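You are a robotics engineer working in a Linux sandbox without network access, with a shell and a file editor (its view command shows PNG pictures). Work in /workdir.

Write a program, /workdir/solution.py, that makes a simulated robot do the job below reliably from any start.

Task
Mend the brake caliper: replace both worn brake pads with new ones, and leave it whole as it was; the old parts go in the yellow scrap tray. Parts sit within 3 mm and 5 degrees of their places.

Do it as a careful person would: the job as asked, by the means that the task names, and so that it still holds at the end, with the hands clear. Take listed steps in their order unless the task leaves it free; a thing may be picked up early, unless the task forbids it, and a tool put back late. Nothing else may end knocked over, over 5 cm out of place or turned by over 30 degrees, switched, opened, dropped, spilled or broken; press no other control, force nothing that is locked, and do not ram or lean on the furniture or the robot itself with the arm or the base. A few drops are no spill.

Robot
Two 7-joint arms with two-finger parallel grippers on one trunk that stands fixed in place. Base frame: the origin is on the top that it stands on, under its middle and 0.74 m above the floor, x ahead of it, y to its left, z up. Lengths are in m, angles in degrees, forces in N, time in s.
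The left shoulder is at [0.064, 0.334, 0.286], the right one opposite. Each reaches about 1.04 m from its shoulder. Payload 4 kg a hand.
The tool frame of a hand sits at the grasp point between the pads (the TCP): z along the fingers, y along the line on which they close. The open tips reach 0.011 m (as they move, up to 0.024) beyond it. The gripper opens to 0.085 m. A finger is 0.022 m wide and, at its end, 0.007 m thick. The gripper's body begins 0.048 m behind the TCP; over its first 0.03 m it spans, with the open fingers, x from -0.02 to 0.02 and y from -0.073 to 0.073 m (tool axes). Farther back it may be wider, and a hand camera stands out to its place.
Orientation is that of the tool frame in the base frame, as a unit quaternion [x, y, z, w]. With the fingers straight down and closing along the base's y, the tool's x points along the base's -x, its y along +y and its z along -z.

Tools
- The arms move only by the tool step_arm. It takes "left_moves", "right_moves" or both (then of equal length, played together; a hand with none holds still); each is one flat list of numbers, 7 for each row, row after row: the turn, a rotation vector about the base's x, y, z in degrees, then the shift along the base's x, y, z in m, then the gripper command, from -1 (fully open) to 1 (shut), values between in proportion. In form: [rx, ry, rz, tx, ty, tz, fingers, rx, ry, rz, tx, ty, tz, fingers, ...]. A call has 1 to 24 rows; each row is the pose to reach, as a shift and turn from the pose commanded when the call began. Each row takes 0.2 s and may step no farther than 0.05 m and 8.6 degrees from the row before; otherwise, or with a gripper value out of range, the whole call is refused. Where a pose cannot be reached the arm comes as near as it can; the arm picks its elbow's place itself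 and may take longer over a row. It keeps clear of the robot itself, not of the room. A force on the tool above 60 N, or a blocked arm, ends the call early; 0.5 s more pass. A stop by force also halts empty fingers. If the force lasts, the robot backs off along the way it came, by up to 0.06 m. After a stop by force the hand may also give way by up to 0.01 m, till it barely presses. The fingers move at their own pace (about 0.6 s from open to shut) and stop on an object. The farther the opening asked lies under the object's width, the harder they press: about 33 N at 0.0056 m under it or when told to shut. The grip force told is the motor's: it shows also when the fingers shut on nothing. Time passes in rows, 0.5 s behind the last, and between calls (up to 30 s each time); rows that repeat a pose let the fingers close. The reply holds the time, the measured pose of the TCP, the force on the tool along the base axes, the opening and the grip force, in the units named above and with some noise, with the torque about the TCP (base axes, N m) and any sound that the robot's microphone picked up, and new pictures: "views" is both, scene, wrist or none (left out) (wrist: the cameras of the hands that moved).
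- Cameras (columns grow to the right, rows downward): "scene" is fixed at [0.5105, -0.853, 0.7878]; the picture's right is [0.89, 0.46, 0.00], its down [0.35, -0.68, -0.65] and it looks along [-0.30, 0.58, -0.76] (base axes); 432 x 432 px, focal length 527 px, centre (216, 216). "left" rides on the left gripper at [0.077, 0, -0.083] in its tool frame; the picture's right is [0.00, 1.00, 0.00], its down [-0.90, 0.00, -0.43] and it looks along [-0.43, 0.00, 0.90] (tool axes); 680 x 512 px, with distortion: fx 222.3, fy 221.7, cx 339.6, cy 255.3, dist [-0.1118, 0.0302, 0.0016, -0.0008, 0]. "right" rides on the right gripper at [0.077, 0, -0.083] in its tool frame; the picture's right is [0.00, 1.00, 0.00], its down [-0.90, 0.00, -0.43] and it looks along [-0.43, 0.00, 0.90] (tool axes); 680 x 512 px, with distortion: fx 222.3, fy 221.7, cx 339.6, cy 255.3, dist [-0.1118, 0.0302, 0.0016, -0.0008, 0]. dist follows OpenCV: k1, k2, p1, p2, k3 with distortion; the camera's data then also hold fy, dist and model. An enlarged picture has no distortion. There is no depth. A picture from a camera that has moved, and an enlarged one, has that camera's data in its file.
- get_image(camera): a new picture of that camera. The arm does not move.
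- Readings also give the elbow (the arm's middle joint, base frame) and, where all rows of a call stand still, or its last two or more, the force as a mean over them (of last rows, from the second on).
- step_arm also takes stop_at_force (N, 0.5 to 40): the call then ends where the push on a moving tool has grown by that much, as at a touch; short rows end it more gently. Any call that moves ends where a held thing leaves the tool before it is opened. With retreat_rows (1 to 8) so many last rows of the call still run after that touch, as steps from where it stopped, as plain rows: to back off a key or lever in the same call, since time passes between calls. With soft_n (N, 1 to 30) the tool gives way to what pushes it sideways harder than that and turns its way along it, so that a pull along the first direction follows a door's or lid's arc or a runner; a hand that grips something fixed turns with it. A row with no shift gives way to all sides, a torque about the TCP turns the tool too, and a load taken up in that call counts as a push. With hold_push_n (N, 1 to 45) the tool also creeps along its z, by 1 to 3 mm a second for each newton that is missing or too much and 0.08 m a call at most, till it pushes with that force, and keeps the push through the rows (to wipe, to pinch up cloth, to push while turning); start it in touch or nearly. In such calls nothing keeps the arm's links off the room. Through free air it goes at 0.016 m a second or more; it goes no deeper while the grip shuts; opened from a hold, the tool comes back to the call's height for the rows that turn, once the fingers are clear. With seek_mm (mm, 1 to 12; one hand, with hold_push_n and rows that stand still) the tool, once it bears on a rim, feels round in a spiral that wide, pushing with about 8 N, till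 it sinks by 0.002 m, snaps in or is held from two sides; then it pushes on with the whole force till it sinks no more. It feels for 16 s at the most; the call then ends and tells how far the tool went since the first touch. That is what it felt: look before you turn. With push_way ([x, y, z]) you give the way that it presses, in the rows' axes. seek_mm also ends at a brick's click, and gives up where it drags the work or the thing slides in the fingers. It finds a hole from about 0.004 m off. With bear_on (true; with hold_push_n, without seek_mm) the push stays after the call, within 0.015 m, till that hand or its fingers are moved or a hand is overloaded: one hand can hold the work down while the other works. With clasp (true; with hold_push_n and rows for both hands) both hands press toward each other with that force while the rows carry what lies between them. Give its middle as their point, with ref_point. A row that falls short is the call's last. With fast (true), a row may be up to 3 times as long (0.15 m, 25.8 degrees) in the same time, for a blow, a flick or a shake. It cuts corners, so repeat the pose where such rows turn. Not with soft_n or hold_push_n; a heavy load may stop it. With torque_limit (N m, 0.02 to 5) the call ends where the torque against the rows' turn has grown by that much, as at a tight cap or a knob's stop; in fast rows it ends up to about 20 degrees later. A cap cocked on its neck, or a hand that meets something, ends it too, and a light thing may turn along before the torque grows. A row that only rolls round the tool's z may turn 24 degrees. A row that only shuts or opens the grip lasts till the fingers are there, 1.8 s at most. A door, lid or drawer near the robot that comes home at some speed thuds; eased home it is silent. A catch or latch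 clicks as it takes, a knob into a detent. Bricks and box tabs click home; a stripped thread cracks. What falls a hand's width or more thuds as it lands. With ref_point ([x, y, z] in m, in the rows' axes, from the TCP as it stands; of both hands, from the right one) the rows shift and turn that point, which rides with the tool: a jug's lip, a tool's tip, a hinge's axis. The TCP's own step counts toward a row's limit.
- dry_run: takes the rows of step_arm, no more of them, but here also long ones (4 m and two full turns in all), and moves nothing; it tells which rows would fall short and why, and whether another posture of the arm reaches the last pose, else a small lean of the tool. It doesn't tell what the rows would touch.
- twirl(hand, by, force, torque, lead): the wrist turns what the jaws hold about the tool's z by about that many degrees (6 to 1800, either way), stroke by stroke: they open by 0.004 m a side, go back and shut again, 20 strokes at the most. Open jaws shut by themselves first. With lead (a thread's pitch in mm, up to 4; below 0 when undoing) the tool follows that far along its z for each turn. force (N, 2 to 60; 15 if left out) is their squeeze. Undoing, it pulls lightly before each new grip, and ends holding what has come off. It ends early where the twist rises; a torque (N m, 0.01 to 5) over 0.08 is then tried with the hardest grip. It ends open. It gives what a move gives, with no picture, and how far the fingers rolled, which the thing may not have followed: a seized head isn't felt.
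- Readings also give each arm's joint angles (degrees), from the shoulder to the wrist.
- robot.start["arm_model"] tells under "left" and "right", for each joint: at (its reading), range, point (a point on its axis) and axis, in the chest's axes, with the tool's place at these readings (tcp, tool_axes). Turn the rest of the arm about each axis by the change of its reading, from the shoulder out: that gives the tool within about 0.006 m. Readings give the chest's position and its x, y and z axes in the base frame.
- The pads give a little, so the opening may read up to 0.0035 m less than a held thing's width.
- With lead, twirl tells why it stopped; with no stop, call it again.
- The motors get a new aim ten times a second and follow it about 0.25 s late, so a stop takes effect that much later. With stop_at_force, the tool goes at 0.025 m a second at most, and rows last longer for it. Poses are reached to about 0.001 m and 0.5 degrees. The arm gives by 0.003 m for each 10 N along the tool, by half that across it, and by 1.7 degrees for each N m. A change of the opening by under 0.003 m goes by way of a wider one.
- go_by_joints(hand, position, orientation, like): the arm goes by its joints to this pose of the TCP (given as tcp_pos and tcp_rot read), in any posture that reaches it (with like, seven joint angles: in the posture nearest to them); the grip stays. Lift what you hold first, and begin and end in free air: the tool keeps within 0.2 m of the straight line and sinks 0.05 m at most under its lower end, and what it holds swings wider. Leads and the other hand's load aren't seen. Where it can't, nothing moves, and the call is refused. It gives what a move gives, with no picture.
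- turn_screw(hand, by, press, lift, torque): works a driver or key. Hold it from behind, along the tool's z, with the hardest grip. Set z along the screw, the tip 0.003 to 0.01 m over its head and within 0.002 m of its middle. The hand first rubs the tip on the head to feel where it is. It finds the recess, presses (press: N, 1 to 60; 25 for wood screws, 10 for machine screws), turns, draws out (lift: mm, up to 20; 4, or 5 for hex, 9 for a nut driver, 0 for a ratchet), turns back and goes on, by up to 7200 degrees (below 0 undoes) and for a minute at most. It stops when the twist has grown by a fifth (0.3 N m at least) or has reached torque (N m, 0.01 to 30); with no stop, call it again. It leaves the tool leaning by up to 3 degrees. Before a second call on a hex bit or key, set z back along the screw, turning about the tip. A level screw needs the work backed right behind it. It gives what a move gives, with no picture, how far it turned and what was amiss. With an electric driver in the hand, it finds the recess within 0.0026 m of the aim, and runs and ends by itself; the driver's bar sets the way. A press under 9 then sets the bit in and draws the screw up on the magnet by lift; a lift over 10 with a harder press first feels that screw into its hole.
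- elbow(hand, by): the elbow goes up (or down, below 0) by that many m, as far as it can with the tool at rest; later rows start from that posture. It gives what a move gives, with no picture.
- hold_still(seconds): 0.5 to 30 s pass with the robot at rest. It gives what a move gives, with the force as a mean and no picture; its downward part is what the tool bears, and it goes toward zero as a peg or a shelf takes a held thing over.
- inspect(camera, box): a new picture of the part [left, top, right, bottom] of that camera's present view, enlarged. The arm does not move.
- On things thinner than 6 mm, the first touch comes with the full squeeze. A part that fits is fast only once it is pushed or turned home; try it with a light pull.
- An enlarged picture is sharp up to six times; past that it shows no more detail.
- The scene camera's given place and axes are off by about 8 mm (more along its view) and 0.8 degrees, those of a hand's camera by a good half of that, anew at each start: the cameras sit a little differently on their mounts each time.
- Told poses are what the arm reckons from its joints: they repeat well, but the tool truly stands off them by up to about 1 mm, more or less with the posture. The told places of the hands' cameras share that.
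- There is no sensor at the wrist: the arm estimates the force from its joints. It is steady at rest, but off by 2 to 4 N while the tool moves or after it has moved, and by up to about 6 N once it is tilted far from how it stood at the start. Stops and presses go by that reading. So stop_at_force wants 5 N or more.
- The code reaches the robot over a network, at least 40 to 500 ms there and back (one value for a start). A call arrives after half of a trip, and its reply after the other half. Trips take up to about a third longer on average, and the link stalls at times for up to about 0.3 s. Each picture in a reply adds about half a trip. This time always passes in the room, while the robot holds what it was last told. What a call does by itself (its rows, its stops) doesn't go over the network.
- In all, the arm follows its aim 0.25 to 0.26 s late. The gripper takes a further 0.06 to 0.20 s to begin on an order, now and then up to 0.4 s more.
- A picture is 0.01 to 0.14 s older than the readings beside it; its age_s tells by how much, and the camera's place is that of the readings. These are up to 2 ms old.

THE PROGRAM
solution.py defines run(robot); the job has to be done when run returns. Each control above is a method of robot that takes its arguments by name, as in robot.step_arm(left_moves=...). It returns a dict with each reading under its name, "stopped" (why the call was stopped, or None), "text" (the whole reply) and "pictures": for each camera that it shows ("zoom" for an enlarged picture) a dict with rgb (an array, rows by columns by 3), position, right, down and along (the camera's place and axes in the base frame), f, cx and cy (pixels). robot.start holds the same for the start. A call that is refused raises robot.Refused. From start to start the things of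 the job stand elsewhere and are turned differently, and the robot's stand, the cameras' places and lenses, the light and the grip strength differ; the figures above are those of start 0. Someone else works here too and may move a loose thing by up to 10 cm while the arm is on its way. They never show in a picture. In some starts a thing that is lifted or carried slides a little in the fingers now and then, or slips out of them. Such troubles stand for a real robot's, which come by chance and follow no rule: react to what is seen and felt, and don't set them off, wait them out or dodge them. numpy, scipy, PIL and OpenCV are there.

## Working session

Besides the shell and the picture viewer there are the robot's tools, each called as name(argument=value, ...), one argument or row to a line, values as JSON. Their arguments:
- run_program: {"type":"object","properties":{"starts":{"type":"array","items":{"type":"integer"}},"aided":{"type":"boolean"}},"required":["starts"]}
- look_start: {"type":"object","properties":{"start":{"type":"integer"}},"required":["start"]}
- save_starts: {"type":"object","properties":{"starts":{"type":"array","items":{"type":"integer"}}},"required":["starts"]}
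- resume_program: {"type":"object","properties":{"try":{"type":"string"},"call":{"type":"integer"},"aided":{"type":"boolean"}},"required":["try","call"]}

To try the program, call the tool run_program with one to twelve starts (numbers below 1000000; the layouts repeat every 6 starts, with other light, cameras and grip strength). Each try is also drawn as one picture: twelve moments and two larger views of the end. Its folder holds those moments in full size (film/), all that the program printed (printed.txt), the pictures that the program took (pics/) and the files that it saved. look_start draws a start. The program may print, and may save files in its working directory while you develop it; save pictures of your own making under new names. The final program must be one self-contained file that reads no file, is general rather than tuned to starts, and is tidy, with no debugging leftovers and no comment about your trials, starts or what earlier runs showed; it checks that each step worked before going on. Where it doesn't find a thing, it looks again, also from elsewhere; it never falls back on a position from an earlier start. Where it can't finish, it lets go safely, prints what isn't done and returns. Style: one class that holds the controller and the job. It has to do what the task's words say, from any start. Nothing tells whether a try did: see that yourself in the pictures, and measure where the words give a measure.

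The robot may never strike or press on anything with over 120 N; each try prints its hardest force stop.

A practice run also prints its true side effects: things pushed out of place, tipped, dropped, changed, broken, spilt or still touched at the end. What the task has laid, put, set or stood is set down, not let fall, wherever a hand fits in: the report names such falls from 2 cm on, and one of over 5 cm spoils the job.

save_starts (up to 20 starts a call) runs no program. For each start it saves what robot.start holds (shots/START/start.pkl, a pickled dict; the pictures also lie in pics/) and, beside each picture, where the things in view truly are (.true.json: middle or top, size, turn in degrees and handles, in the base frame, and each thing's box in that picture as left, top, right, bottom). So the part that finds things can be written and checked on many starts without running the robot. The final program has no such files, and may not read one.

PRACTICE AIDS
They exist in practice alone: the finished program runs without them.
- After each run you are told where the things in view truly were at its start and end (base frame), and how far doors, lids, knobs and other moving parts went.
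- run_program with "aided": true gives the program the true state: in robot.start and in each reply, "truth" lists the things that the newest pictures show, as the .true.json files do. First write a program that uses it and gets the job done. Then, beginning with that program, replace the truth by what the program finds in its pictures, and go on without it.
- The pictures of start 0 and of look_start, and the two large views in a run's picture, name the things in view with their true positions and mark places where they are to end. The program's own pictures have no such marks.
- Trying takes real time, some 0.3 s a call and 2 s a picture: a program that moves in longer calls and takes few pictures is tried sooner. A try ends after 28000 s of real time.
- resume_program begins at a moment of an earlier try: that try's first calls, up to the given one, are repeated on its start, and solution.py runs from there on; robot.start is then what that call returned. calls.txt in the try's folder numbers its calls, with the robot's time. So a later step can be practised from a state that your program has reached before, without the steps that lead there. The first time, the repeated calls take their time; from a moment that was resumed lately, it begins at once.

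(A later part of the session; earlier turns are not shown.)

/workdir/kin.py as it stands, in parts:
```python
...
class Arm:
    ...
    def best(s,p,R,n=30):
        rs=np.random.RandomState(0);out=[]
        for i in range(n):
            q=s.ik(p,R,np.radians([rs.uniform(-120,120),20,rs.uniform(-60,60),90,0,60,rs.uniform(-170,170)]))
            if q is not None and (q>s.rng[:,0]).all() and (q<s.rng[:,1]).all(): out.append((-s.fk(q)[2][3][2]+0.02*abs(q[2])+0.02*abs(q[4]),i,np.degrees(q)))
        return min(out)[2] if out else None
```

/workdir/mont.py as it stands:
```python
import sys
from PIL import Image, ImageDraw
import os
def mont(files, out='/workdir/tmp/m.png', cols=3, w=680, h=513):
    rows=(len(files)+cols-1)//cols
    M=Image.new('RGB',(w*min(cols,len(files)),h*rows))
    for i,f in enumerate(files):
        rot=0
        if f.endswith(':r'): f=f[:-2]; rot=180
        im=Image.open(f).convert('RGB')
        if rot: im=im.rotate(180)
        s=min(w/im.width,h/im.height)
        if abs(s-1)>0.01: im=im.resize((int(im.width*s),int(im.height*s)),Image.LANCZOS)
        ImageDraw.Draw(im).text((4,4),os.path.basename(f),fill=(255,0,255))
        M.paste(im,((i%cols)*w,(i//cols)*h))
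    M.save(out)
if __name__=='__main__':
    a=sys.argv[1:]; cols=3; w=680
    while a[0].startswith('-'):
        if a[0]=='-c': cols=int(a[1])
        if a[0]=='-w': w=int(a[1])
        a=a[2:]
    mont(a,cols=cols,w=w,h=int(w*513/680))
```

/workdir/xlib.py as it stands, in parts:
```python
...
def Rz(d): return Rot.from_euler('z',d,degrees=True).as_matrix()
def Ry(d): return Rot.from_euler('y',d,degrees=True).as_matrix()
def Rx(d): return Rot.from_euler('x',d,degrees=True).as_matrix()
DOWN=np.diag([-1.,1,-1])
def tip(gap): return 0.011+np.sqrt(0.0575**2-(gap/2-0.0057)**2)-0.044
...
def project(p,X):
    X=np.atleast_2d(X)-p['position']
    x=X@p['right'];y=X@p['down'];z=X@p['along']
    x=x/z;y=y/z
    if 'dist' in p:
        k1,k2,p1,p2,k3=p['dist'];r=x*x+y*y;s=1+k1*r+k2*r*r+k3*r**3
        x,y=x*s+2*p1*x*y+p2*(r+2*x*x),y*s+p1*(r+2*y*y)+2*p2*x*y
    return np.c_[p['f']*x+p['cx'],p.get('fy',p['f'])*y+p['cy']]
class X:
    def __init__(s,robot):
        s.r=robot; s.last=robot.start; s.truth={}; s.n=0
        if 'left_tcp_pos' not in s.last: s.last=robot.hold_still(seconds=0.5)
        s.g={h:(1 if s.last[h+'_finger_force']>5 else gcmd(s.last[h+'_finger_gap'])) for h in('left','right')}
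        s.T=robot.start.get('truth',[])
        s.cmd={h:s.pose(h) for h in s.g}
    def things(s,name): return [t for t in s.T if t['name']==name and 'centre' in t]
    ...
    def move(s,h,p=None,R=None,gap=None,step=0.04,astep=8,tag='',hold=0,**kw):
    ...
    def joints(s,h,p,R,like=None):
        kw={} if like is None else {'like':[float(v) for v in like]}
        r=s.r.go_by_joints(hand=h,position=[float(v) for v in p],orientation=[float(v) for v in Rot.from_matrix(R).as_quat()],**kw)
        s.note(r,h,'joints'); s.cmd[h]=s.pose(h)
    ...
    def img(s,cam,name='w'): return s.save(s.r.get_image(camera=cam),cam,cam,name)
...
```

run_program(
  starts=[9],
  aided=true,
)

```text
start 9: the program ran to its end; ended at 130 s after 53 calls; force stops 0; side effects: brk pad is still touched; picture: runs/007_start9/film.png
truly, at the start (base frame, m): brake caliper middle [0.32, 0.211, 0.056], turned 169.0 degrees; new brake pad middle [0.559, 0.261, 0.039], turned -171.0 degrees; new brake pad middle [0.572, 0.172, 0.039], turned -171.0 degrees; pad pin middle [0.344, 0.218, 0.098], turned 169.0 degrees; pad pin middle [0.302, 0.226, 0.098], turned 169.0 degrees; dust cover middle [0.32, 0.211, 0.116], turned 169.0 degrees; yellow scrap tray top [0.064, 0.166, 0.004], turned 178.0 degrees; brake caliper leaflet middle [0.319, -0.088, 0.133], turned 174.0 degrees; brake pad board middle [0.567, 0.209, 0.016], turned -171.0 degrees
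truly, at the end (base frame, m): brake caliper middle [0.32, 0.211, 0.056], turned 169.0 degrees; new brake pad middle [0.567, 0.201, 0.087], turned -171.0 degrees; new brake pad middle [0.572, 0.172, 0.039], turned -171.0 degrees; pad pin middle [0.344, 0.218, 0.098], turned 169.0 degrees; pad pin middle [0.302, 0.226, 0.098], turned 169.0 degrees; dust cover middle [0.32, 0.211, 0.116], turned 169.0 degrees; yellow scrap tray top [0.064, 0.166, 0.004], turned 178.0 degrees; brake pad board middle [0.567, 0.209, 0.016], turned -171.0 degrees; brake caliper leaflet middle [0.319, -0.088, 0.133], turned 174.0 degrees; teal t-shirt middle [0.982, 0.087, 0.04], its own corners (two of the hem, then the upper outer ends) [[1.002, 0.021, 0.006], [1.012, 0.034, 0.006], [0.977, 0.002, 0.005], [1.097, 0.051, 0.044]], the middle of its top edge [1.014, 0.135, 0.08], 12% lying open
 -0.4, -0.2] T=[0.12, 0.1, 0.12] gap=0.0852 gf=0.0 q=[9, 39, 3, 91, -2, 51, -104]  
want [11. 34.  6. 88. -4. 59. 76.]
joints t=104.9 left p=[0.5591, 0.2609, 0.1599] F=[0.1, 0.1, -0.8] T=[0.12, -0.02, 0.09] gap=0.0852 gf=0.1 q=[10, 34, 3, 88, -2, 58, 75]  
 t=105.9 left p=[0.5591, 0.2611, 0.1053] F=[0.0, -1.0, -0.4] T=[0.21, -0.02, 0.04] gap=0.0852 gf=0.0 q=[10, 38, 3, 91, -2, 50, 75]  
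want [  9.  34.   1.  87.  -1.  58. -16.]
joints t=111.6 left p=[0.5588, 0.2608, 0.1603] F=[-1.4, -1.2, -1.1] T=[0.25, -0.16, 0.04] gap=0.0852 gf=0.0 q=[10, 34, 3, 88, -2, 58, -15]  
 t=112.6 left p=[0.5593, 0.2612, 0.1051] F=[1.1, 0.1, 0.8] T=[0.01, 0.12, 0.01] gap=0.0852 gf=0.2 q=[9, 38, 3, 91, -2, 50, -15]  
 t=115.8 left p=[0.6097, 0.2609, 0.1496] F=[-0.2, -1.2, -2.1] T=[0.17, -0.01, 0.04] gap=0.0852 gf=0.0 q=[21, 42, 27, 77, -20, 65, -92]  
 t=116.6 left p=[0.6096, 0.2611, 0.1495] F=[-0.7, -2.1, -1.8] T=[0.29, -0.08, 0.05] gap=0.0852 gf=0.1 q=[21, 42, 27, 77, -20, 65, -91]  
 t=117.8 left p=[0.6095, 0.2611, 0.1495] F=[-0.3, -1.6, -1.8] T=[0.22, -0.02, 0.03] gap=0.0604 gf=0.1 q=[21, 42, 27, 77, -20, 65, -91]  
 t=119.0 left p=[0.6096, 0.2611, 0.1495] F=[0.2, -1.9, -1.9] T=[0.25, 0.04, 0.03] gap=0.0404 gf=0.1 q=[21, 42, 27, 77, -20, 65, -91]  
 t=120.4 left p=[0.6096, 0.2611, 0.1495] F=[0.8, -2.2, -2.5] T=[0.31, 0.11, 0.01] gap=0.0224 gf=0.0 q=[21, 42, 27, 77, -20, 65, -91]  
 t=121.6 left p=[0.6096, 0.2611, 0.1495] F=[0.6, -1.6, -2.5] T=[0.22, 0.08, 0.03] gap=0.0 gf=23.5 q=[21, 42, 27, 77, -20, 65, -91]  
 t=122.8 left p=[0.559, 0.2609, 0.1204] F=[-1.2, -1.2, -0.6] T=[0.24, -0.19, 0.01] gap=0.034 gf=0.0 q=[24, 39, 26, 91, -20, 55, -90]  
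 t=124.9 left p=[0.5591, 0.2618, 0.0808] F=[-0.8, -1.1, -1.7] T=[0.22, -0.09, 0.14] gap=0.034 gf=0.1 q=[23, 42, 25, 93, -22, 50, -88]  
grip t=126.1 left p=[0.5593, 0.2617, 0.0811] F=[-0.3, -0.7, -1.6] T=[0.14, -0.04, 0.14] gap=0.022 gf=32.3 q=[23, 42, 25, 93, -22, 50, -88]  
 t=127.9 left p=[0.559, 0.2613, 0.1296] F=[0.3, -0.4, -4.2] T=[0.09, 0.05, 0.05] gap=0.022 gf=32.1 q=[24, 38, 26, 90, -20, 56, -90]  
     {'name': 'new brake pad', 'centre': [0.559, 0.261, 0.088], 'size': [0.065, 0.009, 0.06], 'yaw': -171.0, 'tilt': 1, 'foot_top_z': [0.057, 0.118]}
     {'name': 'new brake pad', 'centre': [0.572, 0.172, 0.039], 'size': [0.065, 0.009, 0.06], 'yaw': -171.0, 'tilt': 1, 'foot_top_z': [0.009, 0.069]}
 t=129.3 left p=[0.568, 0.2013, 0.1295] F=[-1.4, 1.1, -2.6] T=[-0.14, -0.24, -0.05] gap=0.022 gf=31.9 q=[30, 40, 26, 86, -20, 59, -97]
```

```bash
cd /workdir; head -8 runs/007_start9/printed.txt | cut -c1-200; D=runs/007_start9/d; ls $D | grep png | tr '\n' ' '
cat > tmp/grid.py <<'EOF'
import sys; sys.path.insert(0,'/workdir')
from xlib import *
from mont import mont
fs=[]
for i,ax in ((0,0),(1,1),(2,1),(3,1),(4,0)):
    d=pickle.load(open(f'runs/007_start9/d/{i:02d}_hand.pkl','rb')); p=d['pic']; st=d['state']
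    P=np.array(st['left_tcp_pos']);R=Rot.from_quat(st['left_tcp_rot']).as_matrix()
    k=1.55; im=cv2.resize((255*(p['rgb']/255.)**0.7).astype(np.uint8),None,fx=k,fy=k,interpolation=cv2.INTER_CUBIC)[...,::-1].copy()
    s=0.02 if i<3 else 0.01
    for a in np.arange(-6,7)*s:
        for z in np.arange(-16,4)*s:
            v=np.zeros(3);v[ax]=a;v[2]=z
            u=(project(p,P+R@v)[0]*k).astype(int)
            cv2.circle(im,tuple(u),2 if abs(a)<1e-6 or abs(z)<1e-6 or abs(round(z/s))%5==0 else 1,(0,0,255),-1)
            if abs(a-6*s)<1e-6 and round(z/s)%2==0: cv2.putText(im,f'{z*1000:.0f}',tuple(u),0,0.4,(255,0,0))
    cv2.imwrite(f'tmp/g{i}.png',im); fs.append(f'tmp/g{i}.png')
mont(fs,w=670,h=670)
EOF
python3 tmp/grid.py; cp tmp/m.png tmp/a.png;  python3 mont.py $D/09_pad.png $D/10_pad.png $D/12_fing.png $D/15_fing.png $D/18_held.png $D/20_holder.png
```

```text
 t=3.1 right p=[0.3502, -0.2995, 0.4202] F=[0.2, -0.3, 0.8] T=[0.06, 0.02, -0.13] gap=0.0852 gf=0.1 q=[21, -3, 14, 89, 1, 94, 173]  
want [ 10.  13.   4. 132. -45. -19. 121.]
joints t=17.3 left p=[0.5684, 0.3444, 0.2425] F=[-1.8, 0.1, 0.5] T=[-0.17, -0.12, 0.32] gap=0.0852 gf=0.1 q=[14, 13, 8, 132, -41, -19, 117]  
want [   8.   13.    2.  132.  -46.  -20. -148.]
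joints t=31.8 left p=[0.5685, 0.3441, 0.243] F=[-0.9, 1.4, 1.3] T=[-0.32, 0.18, 0.11] gap=0.0852 gf=0.1 q=[7, 13, 0, 132, -47, -20, -147]  
want [  7.  13.  -0. 132. -47. -20.  33.]
joints t=41.9 left p=[0.5681, 0.3447, 0.243] F=[-1.8, 0.8, 0.6] T=[-0.06, 0.11, 0.2] gap=0.0852 gf=0.1 q=[7, 13, 0, 132, -48, -20, 34]  
 t=43.5 left p=[0.5681, 0.3446, 0.243] F=[-1.2, 0.0, 0.4] T=[0.03, 0.15, 0.31] gap=0.022 gf=0.0 q=[7, 13, 0, 132, -48, -20, 34]  
00_hand.png 01_hand.png 02_hand.png 03_hand.png 04_hand.png 05_cal.png 06_cal.png 07_cal.png 08_cal.png 09_pad.png 10_pad.png 11_pad.png 12_fing.png 13_fing.png 14_fing.png 15_fing.png 16_fing.png 17_held.png 18_held.png 19_held.png 20_holder.png 
```

View /workdir/tmp/a.png

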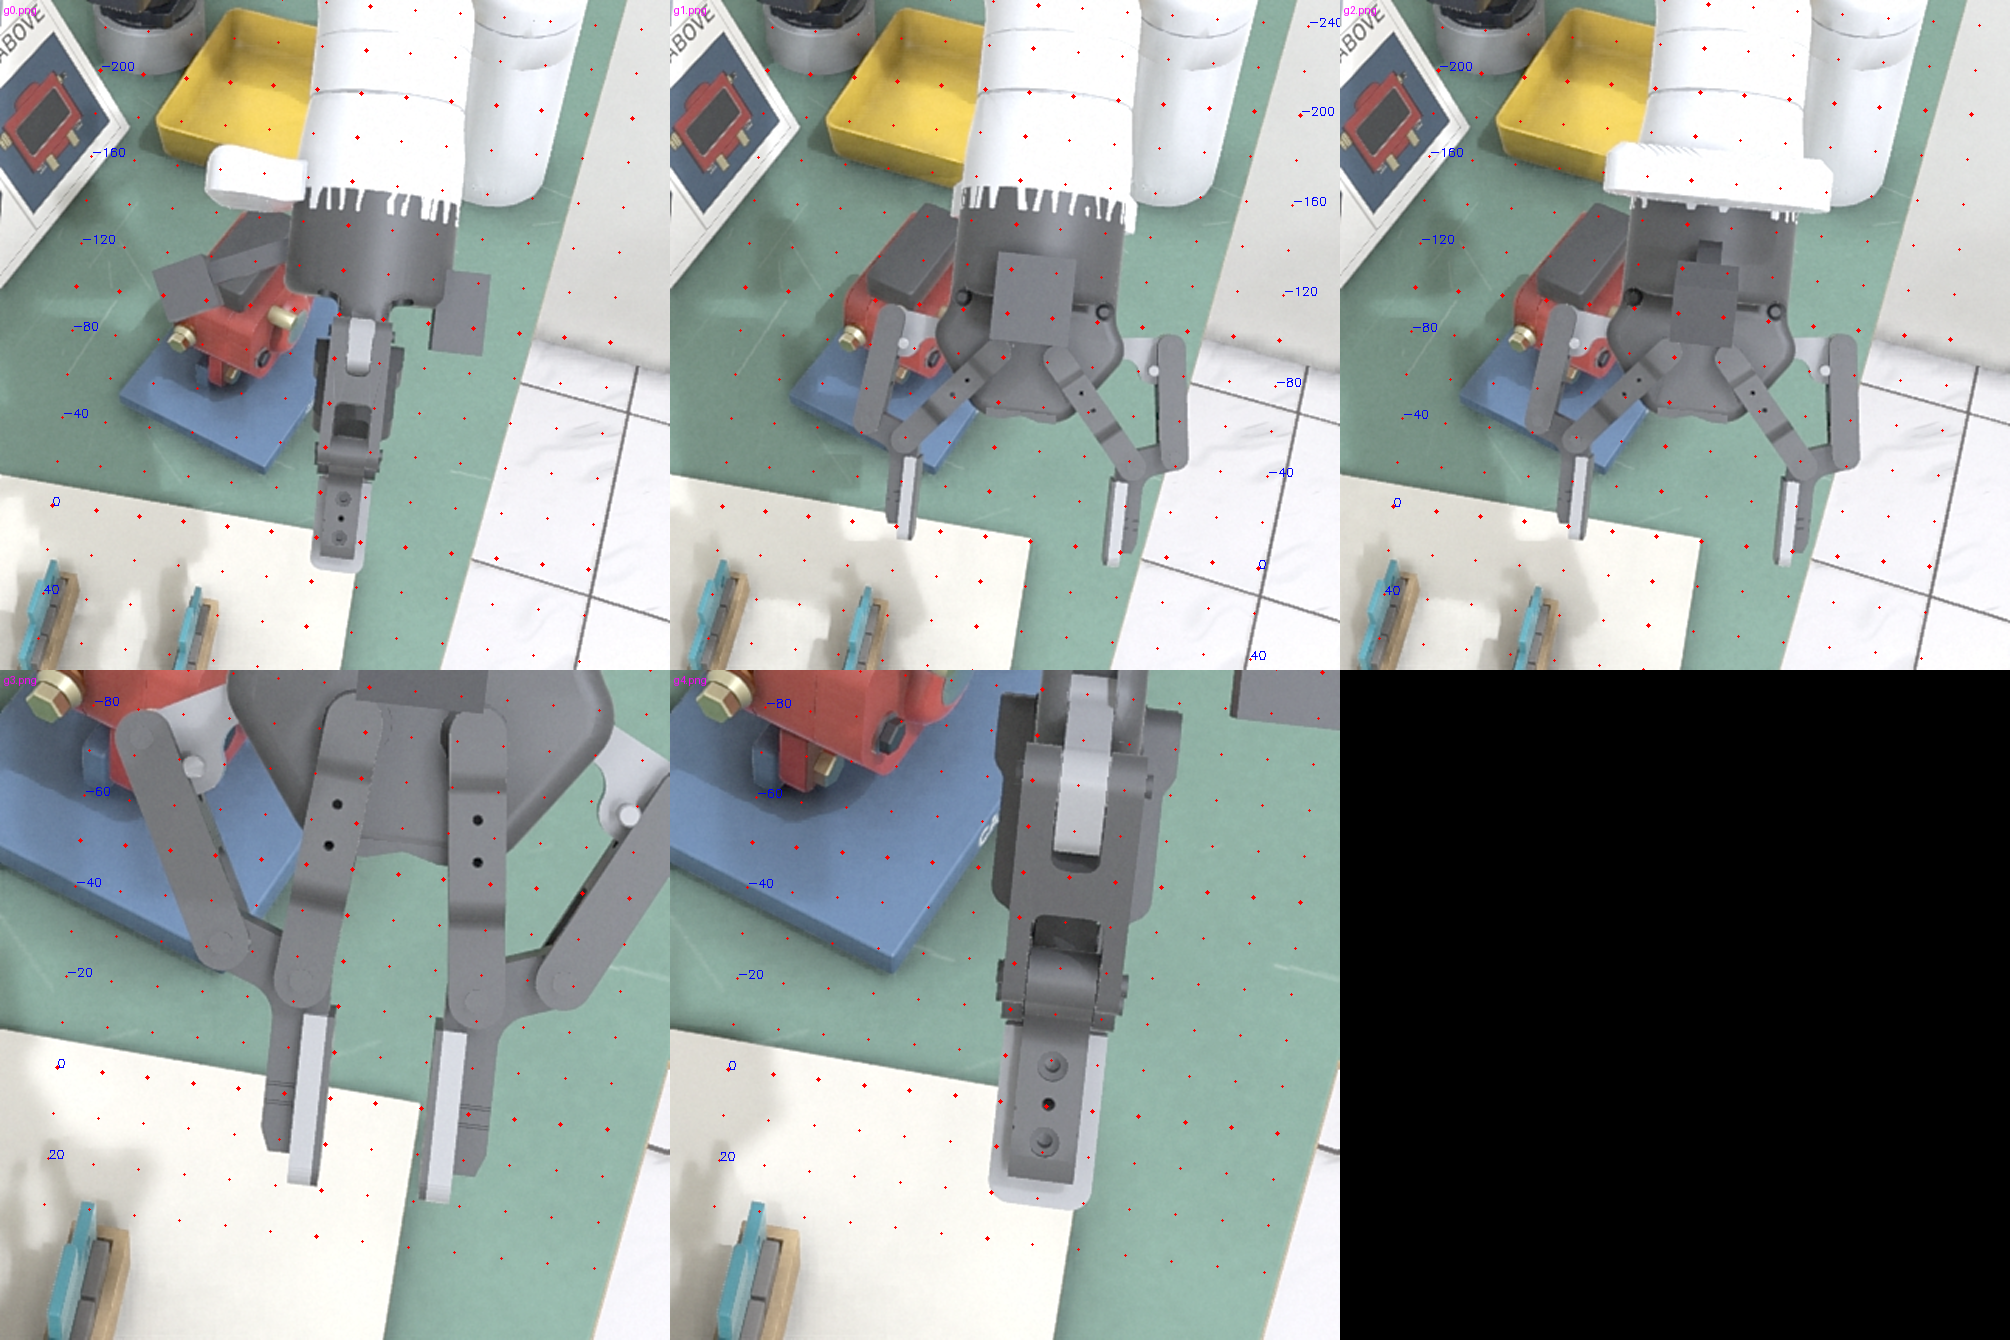

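View /workdir/tmp/m.png

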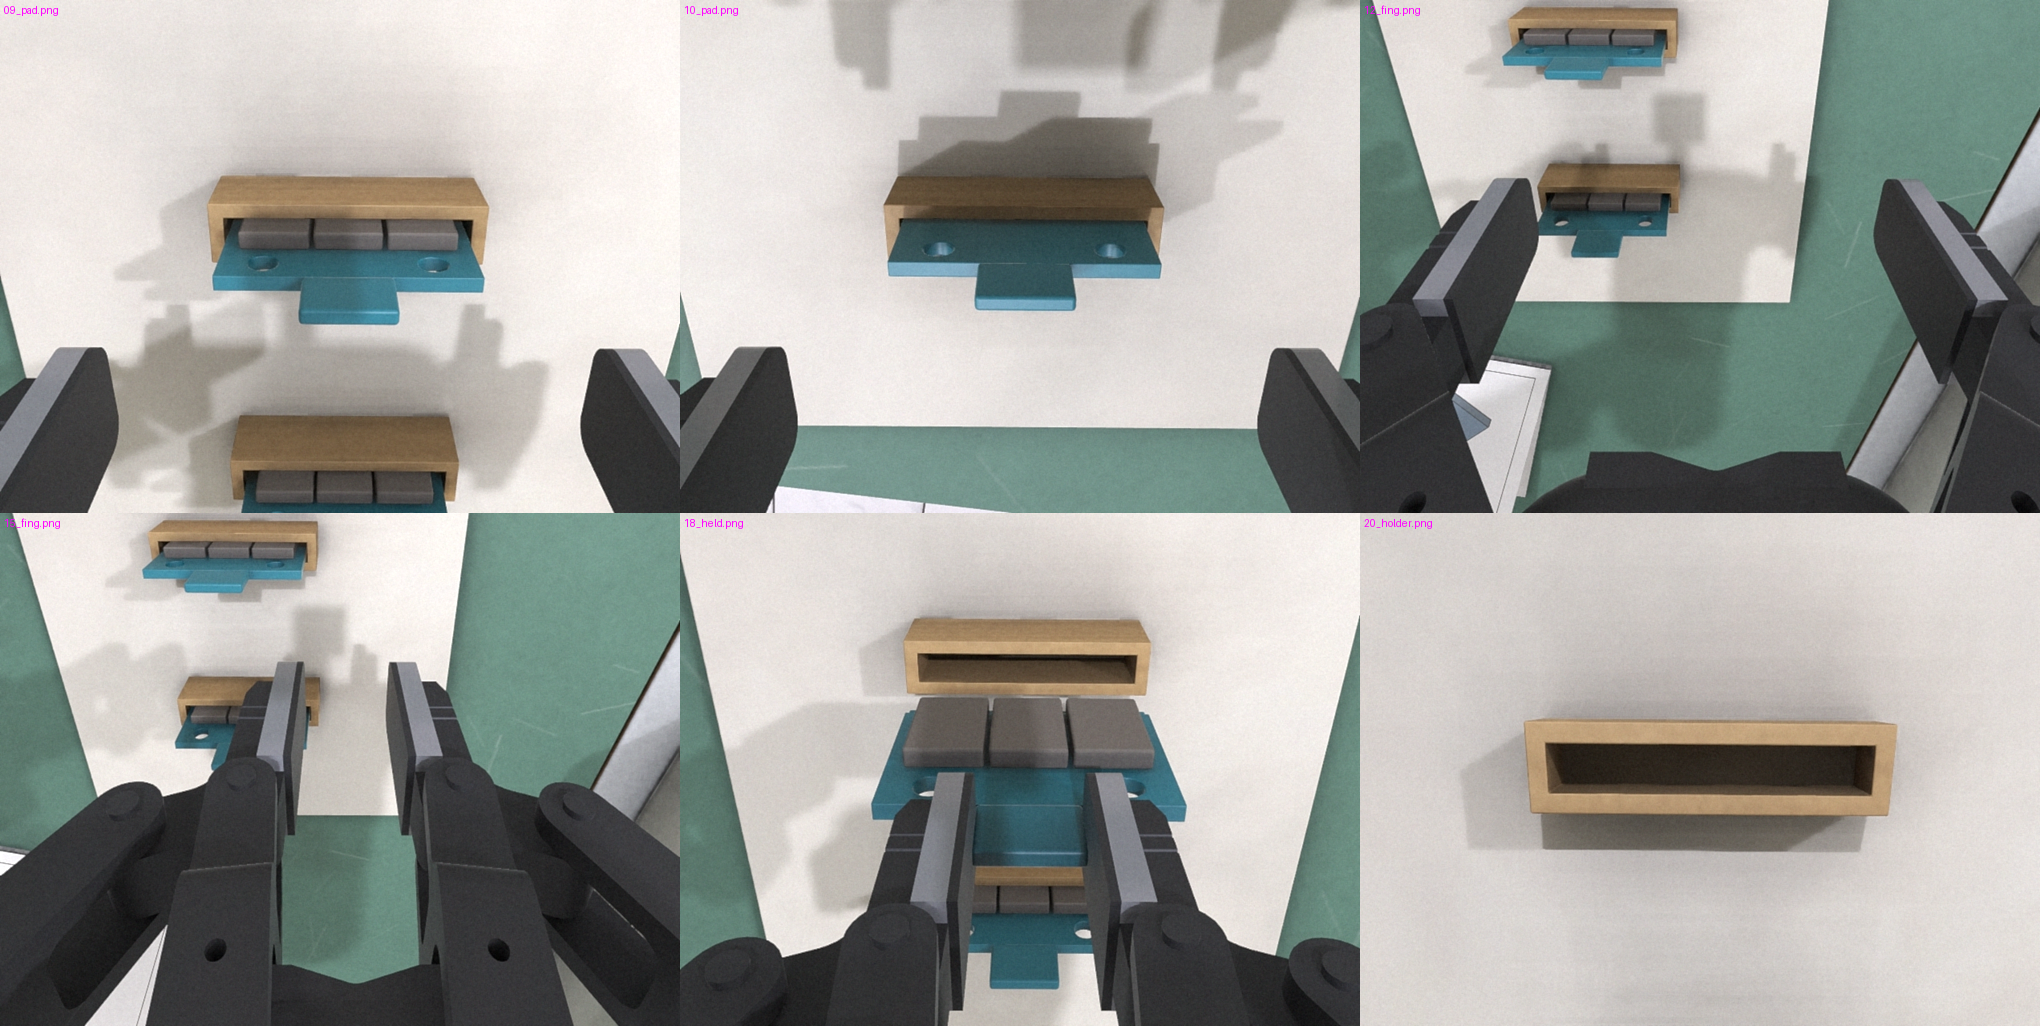

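```bash
cd /workdir
cat > solution.py <<'EOF'
import sys,time; sys.path.insert(0,'/workdir')
from xlib import *
from kin import *
def run(robot):
    x=X(robot); h='left'; t0=time.time()
    arms={h:Arm(robot.start['arm_model'][h],np.array(robot.start['chest position'])) for h in('left','right')}
    def go(p,R,h='left'):
        q=arms[h].best(np.array(p),R,12); print('want',None if q is None else np.round(q),round(time.time()-t0))
        try: x.joints(h,p,R,q); return True
        except robot.Refused as e: print('REFUSED',e); return False
    def dry(tag,pts,h='left',Rs=None):
        p0,R0=x.cmd[h]; rows=[]
        for i,p in enumerate(pts): rows+=[*(Rot.from_matrix(Rs[i]@R0.T).as_rotvec(degrees=True) if Rs else [0,0,0]),*(p-p0),0.3]
        print('  DRY',tag,robot.dry_run(**{h+'_moves':[float(v) for v in rows]})['text'].replace('(1 is at the shoulder)',''))
    c=x.things('brake caliper')[0]; C=np.array([*c['centre'][:2],0]); Rc=Rz(c['yaw'])
    L=lambda *v: C+Rc@np.array(v)
    x.move('right',[0.3,-0.2,0.42])
    for side in (90,-90):
        G=lambda lean: Rc@Rx(-lean)@Rz(side)@DOWN
        print('side',side,'cam dir',G(0)[:,0])
        if not go(L(0,0,0.22),G(30)): continue
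        for lean in (25,30,35,40,50):
            R=G(lean); o=-0.017*R[:,2]
            dry(f'pin lean {lean}',[L(-0.021,-0.038,0.2)+o,L(-0.021,-0.038,0.098)+o,L(-0.021,-0.138,0.098)+o],Rs=[R]*3)
        for lean in (0,5,8,12,16):
            R=G(lean); o=-0.017*R[:,2]
            dry(f'pad lean {lean}',[L(0,-0.009,0.2)+o,L(0,-0.009,0.115)+o],Rs=[R]*2)
    for t in x.things('new brake pad'):
        Rp=Rz(t['yaw']); B=np.array([*t['centre'][:2],0])
        for side in (90,-90):
            G=lambda lean: Rp@Rx(-lean)@Rz(side)@DOWN
            if not go(B+[0,0,0.2],G(0)): continue
            for lean in (-16,-12,-8,12):
                R=G(lean); o=-0.017*R[:,2]
                dry(f'new {B} side {side} lean {lean}',[B+[0,0,0.18]+o,B+[0,0,0.064]+o],Rs=[R]*2)
    go([0.25,0,0.3],Rz(180)@DOWN,'right'); x.img('right')
    dry('pole',[np.array([-0.1,0,0.3])],'right')
    dry('pole low',[np.array([0.25,0,0.03]),np.array([-0.1,0,0.03])],'right')
    go([0.2,-0.15,0.25],Rz(140)@Ry(-20)@DOWN,'right'); x.img('right')
    go([0.2,0.12,0.25],Rz(-150)@Ry(-20)@DOWN,'right'); x.img('right')
EOF
```

```text
(no output)
```

run_program(
  starts=[7],
  aided=true,
)

```text
start 7: the program ran to its end; ended at 91 s after 51 calls; force stops 0; side effects: none; picture: runs/008_start7/film.png
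truly, at the start (base frame, m): brake caliper middle [0.201, 0.264, 0.056], turned -98.0 degrees; new brake pad middle [0.114, 0.557, 0.039], turned -103.0 degrees; new brake pad middle [0.201, 0.537, 0.039], turned -103.0 degrees; pad pin middle [0.193, 0.286, 0.098], turned -98.0 degrees; pad pin middle [0.187, 0.245, 0.098], turned -98.0 degrees; dust cover middle [0.201, 0.264, 0.116], turned -98.0 degrees; yellow scrap tray top [0.232, 0.002, 0.004], turned -119.0 degrees; brake caliper leaflet middle [0.483, 0.207, 0.133], turned -89.0 degrees; yellow scrap tray middle [0.232, 0.002, 0.02], turned -119.0 degrees; washing basket middle [0.393, 0.884, 0.043], turned -90.0 degrees; teal t-shirt middle [0.515, 0.892, 0.038], its own corners (two of the hem, then the upper outer ends) [[0.387, 0.941, 0.006], [0.457, 0.784, 0.006], [0.534, 0.811, 0.018], [0.478, 0.945, 0.005]], the middle of its top edge [0.558, 0.81, 0.008], 13% lying open; teal t-shirt middle [0.263, 0.882, 0.04], its own corners (two of the hem, then the upper outer ends) [[0.328, 0.902, 0.006], [0.316, 0.912, 0.006], [0.348, 0.877, 0.005], [0.299, 0.997, 0.044]], the middle of its top edge [0.215, 0.914, 0.08], 12% lying open; brake pad board middle [0.165, 0.545, 0.016], turned -103.0 degrees
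truly, at the end (base frame, m): brake caliper middle [0.201, 0.264, 0.056], turned -98.0 degrees; new brake pad middle [0.114, 0.557, 0.039], turned -103.0 degrees; new brake pad middle [0.201, 0.537, 0.039], turned -103.0 degrees; pad pin middle [0.193, 0.286, 0.098], turned -98.0 degrees; pad pin middle [0.187, 0.245, 0.098], turned -98.0 degrees; dust cover middle [0.201, 0.264, 0.116], turned -98.0 degrees; yellow scrap tray top [0.232, 0.002, 0.004], turned -119.0 degrees; brake pad board middle [0.165, 0.545, 0.016], turned -103.0 degrees; yellow scrap tray middle [0.232, 0.002, 0.02], turned -119.0 degrees; brake caliper leaflet middle [0.483, 0.207, 0.133], turned -89.0 degrees; teal t-shirt middle [0.263, 0.882, 0.04], its own corners (two of the hem, then the upper outer ends) [[0.328, 0.902, 0.006], [0.316, 0.912, 0.006], [0.348, 0.877, 0.005], [0.299, 0.997, 0.044]], the middle of its top edge [0.215, 0.914, 0.08], 12% lying open; washing basket middle [0.393, 0.884, 0.043], turned -90.0 degrees
0.114 0.557 0.   ] side 90 lean -8 every row is in reach
  DRY new [0.114 0.557 0.   ] side 90 lean 12 every row is in reach
want [-60.  -2.  17. 131.   1.  51.  89.] 39
joints t=48.6 left p=[0.1139, 0.5568, 0.1998] F=[-1.7, -0.5, -0.3] T=[0.05, -0.47, -0.04] gap=0.0853 gf=0.1 q=[-65, -2, 11, 131, 1, 51, 89]  
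  DRY new [0.114 0.557 0.   ] side -90 lean -16 every row is in reach
  DRY new [0.114 0.557 0.   ] side -90 lean -12 every row is in reach
  DRY new [0.114 0.557 0.   ] side -90 lean -8 every row is in reach
  DRY new [0.114 0.557 0.   ] side -90 lean 12 every row is in reach
want [ -66.    1.  -10.  128.    0.   51. -111.] 47
joints t=60.4 left p=[0.2007, 0.5374, 0.1997] F=[-2.3, 1.5, 1.0] T=[-0.31, -0.61, 0.1] gap=0.0853 gf=0.0 q=[-53, 1, 3, 128, 0, 51, -111]  
  DRY new [0.201 0.537 0.   ] side 90 lean -16 every row is in reach
  DRY new [0.201 0.537 0.   ] side 90 lean -12 every row is in reach
  DRY new [0.201 0.537 0.   ] side 90 lean -8 every row is in reach
  DRY new [0.201 0.537 0.   ] side 90 lean 12 every row is in reach
want [-47.   1.   9. 128.  -0.  51.  69.] 57
joints t=71.1 left p=[0.201, 0.5369, 0.1997] F=[-1.7, 0.0, -0.5] T=[0.05, -0.34, -0.08] gap=0.0853 gf=0.0 q=[-52, 1, 4, 128, 0, 51, 69]  
  DRY new [0.201 0.537 0.   ] side -90 lean -16 every row is in reach
  DRY new [0.201 0.537 0.   ] side -90 lean -12 every row is in reach
  DRY new [0.201 0.537 0.   ] side -90 lean -8 every row is in reach
  DRY new [0.201 0.537 0.   ] side -90 lean 12 every row is in reach
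want [ 63.  11.   4.  96.  -1.  73. -59.] 66
joints t=84.1 right p=[0.2498, -0.0001, 0.3005] F=[2.8, -0.6, 0.2] T=[0.04, 0.55, 0.01] gap=0.0853 gf=0.1 q=[63, 11, 4, 96, -1, 74, -59]  
  DRY pole right hand would fall short: row 1 (row 1: the arm would meet the robot's body; short by 0.101 m and 0.0 degrees; no clear posture reaches the last pose from here)
  DRY pole low right hand would fall short: row 2 (row 2: the arm would meet the robot's body; short by 0.17 m and 0.0 degrees; no clear posture reaches the last pose from here; it does with the tool turned by [30.0, 0.0, 0.0] degrees about the base axes)
want [ 27.  -3.   0. 124. -20.  68. -57.] 81
joints t=87.4 right p=[0.2, -0.1496, 0.2499] F=[2.8, -2.4, 0.4] T=[0.32, 0.54, -0.08] gap=0.0853 gf=0.0 q=[37, -3, 10, 125, -20, 68, -58]  
want [ 67.  36.   4.  69. -13.  92. -32.] 85
joints t=91.1 right p=[0.2005, 0.1202, 0.2498] F=[1.7, 0.8, 2.1] T=[-0.2, 0.24, -0.01] gap=0.0853 gf=0.0 q=[66, 36, 2, 69, -12, 91, -33]
```

```bash
cd /workdir; sed -e 's/F=.*q=/q=/' -e 's/left hand would fall short//' runs/008_start7/printed.txt | cut -c1-250 | head -48
```

```text
 t=2.6 right p=[0.3008, -0.1998, 0.4196] q=[33, -6, 5, 91, 0, 94, 151]  
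side 90 cam dir [-0.99026807  0.1391731   0.        ]
want [  9.  11.  -9. 122.  -3.  77. 172.] 2
joints t=18.7 left p=[0.2014, 0.2644, 0.2198] q=[7, 11, -11, 122, -3, 77, 171]  
  DRY pin lean 25 : row 3 (row 3: the arm would meet the robot's body; short by 0.08 m and 0.0 degrees; no clear posture reaches the last pose from here)
  DRY pin lean 30 : row 3 (row 3: the arm would meet the robot's body; short by 0.069 m and 0.0 degrees; no clear posture reaches the last pose from here)
  DRY pin lean 35 : row 3 (row 3: the arm would meet the robot's body; short by 0.058 m and 0.0 degrees; no clear posture reaches the last pose from here)
  DRY pin lean 40 : row 3 (row 3: the arm would meet the robot's body; short by 0.05 m and 0.0 degrees; no clear posture reaches the last pose from here)
  DRY pin lean 50 : row 3 (row 3: the arm would meet the robot's body; short by 0.048 m and 0.0 degrees; no clear posture reaches the last pose from here)
  DRY pad lean 0 : row 2 (row 2: the arm would meet the robot's body; short by 0.085 m and 0.0 degrees; no clear posture reaches the last pose from here; it does with the tool turned by [-9.0, 12.0, 0.0] degrees about the base axes)
  DRY pad lean 5 : row 2 (row 2: joint 4 at its end ; short by 0.008 m and 0.0 degrees; another posture of the arm reaches the last pose)
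  DRY pad lean 8 every row is in reach
  DRY pad lean 12 every row is in reach
  DRY pad lean 16 every row is in reach
side -90 cam dir [ 0.99026807 -0.1391731   0.        ]
want [ 18.  10.   2. 122.  -4.  77.  -6.] 20
joints t=30.5 left p=[0.2011, 0.2642, 0.2198] q=[21, 10, 5, 122, -5, 77, -5]  
  DRY pin lean 25 : row 3 (row 3: joint 4 at its end ; short by 0.061 m and 0.0 degrees; no clear posture reaches the last pose from here)
  DRY pin lean 30 : row 3 (row 3: joint 4 at its end ; short by 0.052 m and 0.0 degrees; no clear posture reaches the last pose from here)
  DRY pin lean 35 : row 3 (row 3: the arm would meet the robot's body; short by 0.052 m and 0.0 degrees; no clear posture reaches the last pose from here)
  DRY pin lean 40 : row 3 (row 3: the arm would meet the robot's body; short by 0.05 m and 0.0 degrees; no clear posture reaches the last pose from here)
  DRY pin lean 50 : row 3 (row 3: the arm would meet the robot's body; short by 0.048 m and 0.0 degrees; no clear posture reaches the last pose from here)
  DRY pad lean 0 : row 2 (row 2: joint 4 at its end ; short by 0.031 m and 0.0 degrees; no clear posture reaches the last pose from here; it does with the tool turned by [15.0, -2.0, 0.0] degrees about the base axes)
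  DRY pad lean 5 every row is in reach
  DRY pad lean 8 every row is in reach
  DRY pad lean 12 every row is in reach
  DRY pad lean 16 every row is in reach
want [-80.  -2.  -3. 130.  -0.  51. -90.] 33
joints t=37.9 left p=[0.114, 0.557, 0.1999] q=[-74, -2, 3, 131, 0, 51, -90]  
  DRY new [0.114 0.557 0.   ] side 90 lean -16 every row is in reach
  DRY new [0.114 0.557 0.   ] side 90 lean -12 every row is in reach
  DRY new [0.114 0.557 0.   ] side 90 lean -8 every row is in reach
  DRY new [0.114 0.557 0.   ] side 90 lean 12 every row is in reach
want [-60.  -2.  17. 131.   1.  51.  89.] 39
joints t=48.6 left p=[0.1139, 0.5568, 0.1998] q=[-65, -2, 11, 131, 1, 51, 89]  
  DRY new [0.114 0.557 0.   ] side -90 lean -16 every row is in reach
  DRY new [0.114 0.557 0.   ] side -90 lean -12 every row is in reach
  DRY new [0.114 0.557 0.   ] side -90 lean -8 every row is in reach
  DRY new [0.114 0.557 0.   ] side -90 lean 12 every row is in reach
want [ -66.    1.  -10.  128.    0.   51. -111.] 47
joints t=60.4 left p=[0.2007, 0.5374, 0.1997] q=[-53, 1, 3, 128, 0, 51, -111]  
  DRY new [0.201 0.537 0.   ] side 90 lean -16 every row is in reach
  DRY new [0.201 0.537 0.   ] side 90 lean -12 every row is in reach
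  DRY new [0.201 0.537 0.   ] side 90 lean -8 every row is in reach
  DRY new [0.201 0.537 0.   ] side 90 lean 12 every row is in reach
want [-47.   1.   9. 128.  -0.  51.  69.] 57
joints t=71.1 left p=[0.201, 0.5369, 0.1997] q=[-52, 1, 4, 128, 0, 51, 69]  
  DRY new [0.201 0.537 0.   ] side -90 lean -16 every row is in reach
```

```bash
cd /workdir; cat > tmp/pole.py <<'EOF'
import sys; sys.path.insert(0,'/workdir')
from xlib import *
from mont import mont
fs=[]
pics=[pickle.load(open(f'runs/008_start7/d/{i:02d}_w.pkl','rb'))['pic'] for i in (0,1)]+[pickle.load(open(f'shots/{s}/start.pkl','rb'))['pictures']['scene'] for s in (1,8,10,15)]
for i,p in enumerate(pics):
    im=p['rgb'][...,::-1].copy()
    def line(a,b,c):
        u=project(p,np.linspace(a,b,20)).astype(np.int32); cv2.polylines(im,[u],False,c,1)
    line([0,0,0],[0,0,0.25 if i<2 else 0.7],(0,0,255))
    for z in (0,0.05,0.1):
        a=np.linspace(0,6.3,30); cv2.polylines(im,[project(p,np.c_[.045*np.cos(a),.045*np.sin(a),a*0+z]).astype(np.int32)],False,(0,255,255),1)
    line([-0.1,0,0.1],[0.05,0,0.1],(255,0,255))
    cv2.imwrite(f'tmp/g{i}.png',im); fs.append(f'tmp/g{i}.png')
mont(fs,w=520,h=432)
EOF
python3 tmp/pole.py
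```

```text
(no output)
```

View /workdir/tmp/m.png

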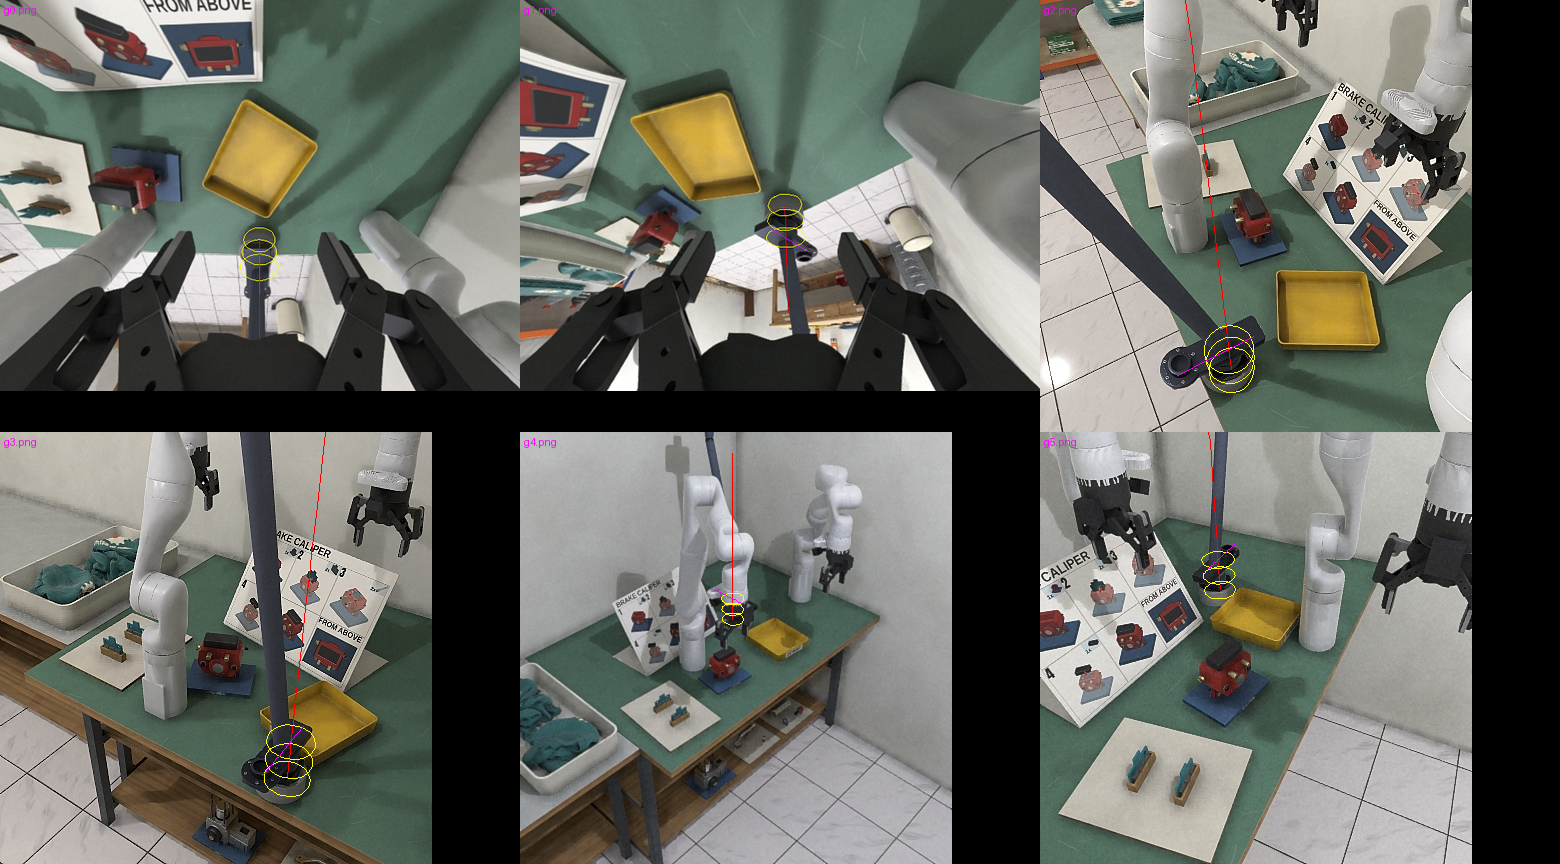

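```bash
cd /workdir
cat > tmp/col.py <<'EOF'
import sys,json; sys.path.insert(0,'/workdir')
from xlib import *
np.set_printoptions(precision=2,suppress=True,linewidth=200)
out={}
for s in range(18):
    d=pickle.load(open(f'shots/{s}/start.pkl','rb'))
    T={}
    for c in ['scene','left','right']:
        for t in json.load(open(f'shots/{s}/pics/000_{c}.true.json'))['things']:
            if 'centre' in t: T[t['name']]=t
    for c in ['scene','left','right']:
        p=d['pictures'][c]; im=cv2.blur(p['rgb'],(3,3)).astype(np.float32)/255
        hsv=cv2.cvtColor(im,cv2.COLOR_RGB2HSV)
        g=(hsv[...,0]>110)&(hsv[...,0]<175)&(hsv[...,1]>.2)
        w=(hsv[...,1]<.25)&(hsv[...,2]>.45)&(hsv[...,2]<.97)&~g
        tab=np.median(im[g],0); wh=np.median(im[w]/im[w].mean(1,keepdims=True),0)
        f=lambda v: cv2.cvtColor(np.float32(v)[None,None],cv2.COLOR_RGB2HSV)[0,0]
        out.setdefault('table',[]).append(f(tab)); out.setdefault('white',[]).append(wh); out.setdefault('table_wb',[]).append(f(tab/wh)); out.setdefault('tabrgb_wb',[]).append(tab/wh/(tab/wh)[1])
        hsv=cv2.cvtColor(im/wh,cv2.COLOR_RGB2HSV); H,S,V=hsv.transpose(2,0,1)
        for n,m in dict(red=((H>340)|(H<12))&(S>.5)&(V>.15),blue=(H>205)&(H<240)&(S>.35)&(V>.15),teal=(H>175)&(H<203)&(S>.4)&(V>.15),yellow=(H>38)&(H<60)&(S>.65)).items():
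            if m.sum()>50: out.setdefault(n,[]).append(f(np.median((im/wh)[m],0)))
for k,v in out.items(): print(k,*np.percentile(v,[0,10,50,90,100],axis=0))
for f,pts in {'runs/006_start3/d/09_z.png':[(60,390),(620,360),(620,375),(520,360),(335,270),(450,440)],'runs/006_start3/d/12_z.png':[(230,410),(330,260)],'runs/007_start9/d/18_held.png':[(350,220),(350,135),(350,115),(220,280),(350,320),(560,100),(270,330),(230,340)],'runs/007_start9/d/10_pad.png':[(340,190),(340,212),(340,240),(340,303),(300,480)],'runs/004_start3/d/01_z.png':[(350,230),(310,290),(400,50),(230,200),(560,100),(160,150)],'runs/004_start3/d/10_z.png':[(330,260),(330,240),(330,300),(260,230)]}.items():
    im=cv2.blur(cv2.imread(f),(3,3)).astype(np.float32)/255; hsv=cv2.cvtColor(im,cv2.COLOR_BGR2HSV); print(f[-14:],*[hsv[v,u] for u,v in pts])
EOF
python3 tmp/col.py
```

```text
table [127.2    0.22   0.31] [135.2    0.22   0.34] [146.76   0.24   0.41] [154.47   0.28   0.47] [163.45   0.3    0.57]
white [0.94 0.99 0.92] [0.99 1.   0.94] [1.02 1.01 0.97] [1.04 1.02 1.01] [1.07 1.03 1.05]
table_wb [148.52   0.22   0.3 ] [149.91   0.24   0.33] [153.82   0.25   0.4 ] [161.2    0.26   0.46] [170.43   0.34   0.57]
tabrgb_wb [0.66 1.   0.86] [0.74 1.   0.87] [0.75 1.   0.89] [0.76 1.   0.92] [0.78 1.   0.95]
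red [1.06 0.52 0.24] [1.99 0.59 0.29] [3.44 0.62 0.36] [4.57 0.65 0.43] [359.63   0.69   0.53]
blue [208.23   0.36   0.24] [212.77   0.37   0.27] [214.73   0.41   0.32] [216.39   0.44   0.44] [218.83   0.45   0.49]
teal [178.32   0.42   0.21] [179.37   0.42   0.28] [183.22   0.44   0.34] [191.64   0.49   0.44] [194.26   0.56   0.6 ]
yellow [40.75  0.67  0.23] [41.8   0.69  0.34] [43.53  0.73  0.56] [45.76  0.78  0.66] [48.63  0.79  0.79]
rt3/d/09_z.png [23.44  0.42  0.6 ] [66.67  0.04  0.97] [51.27  0.26  0.84] [200.     0.01   0.98] [5.22 0.49 0.18] [212.9    0.33   0.73]
rt3/d/12_z.png [23.18  0.43  0.4 ] [4.62 0.81 0.31]
/d/18_held.png [27.27  0.11  0.38] [32.    0.38  0.78] [31.43  0.41  0.6 ] [192.79   0.53   0.45] [192.94   0.5    0.4 ] [25.    0.05  0.95] [228.     0.04   0.46] [240.     0.06   0.21]
9/d/10_pad.png [31.67  0.42  0.33] [31.11  0.39  0.27] [186.     0.39   0.3 ] [200.55   0.37   0.76] [161.82   0.22   0.59]
rt3/d/01_z.png [200.     0.04   0.32] [120.     0.02   0.23] [213.82   0.36   0.6 ] [322.5    0.12   0.26] [148.     0.19   0.61] [130.59   0.21   0.31]
rt3/d/10_z.png [23.77  0.46  0.45] [20.    0.45  0.4 ] [21.82  0.36  0.24] [20.73  0.4   0.53]
```

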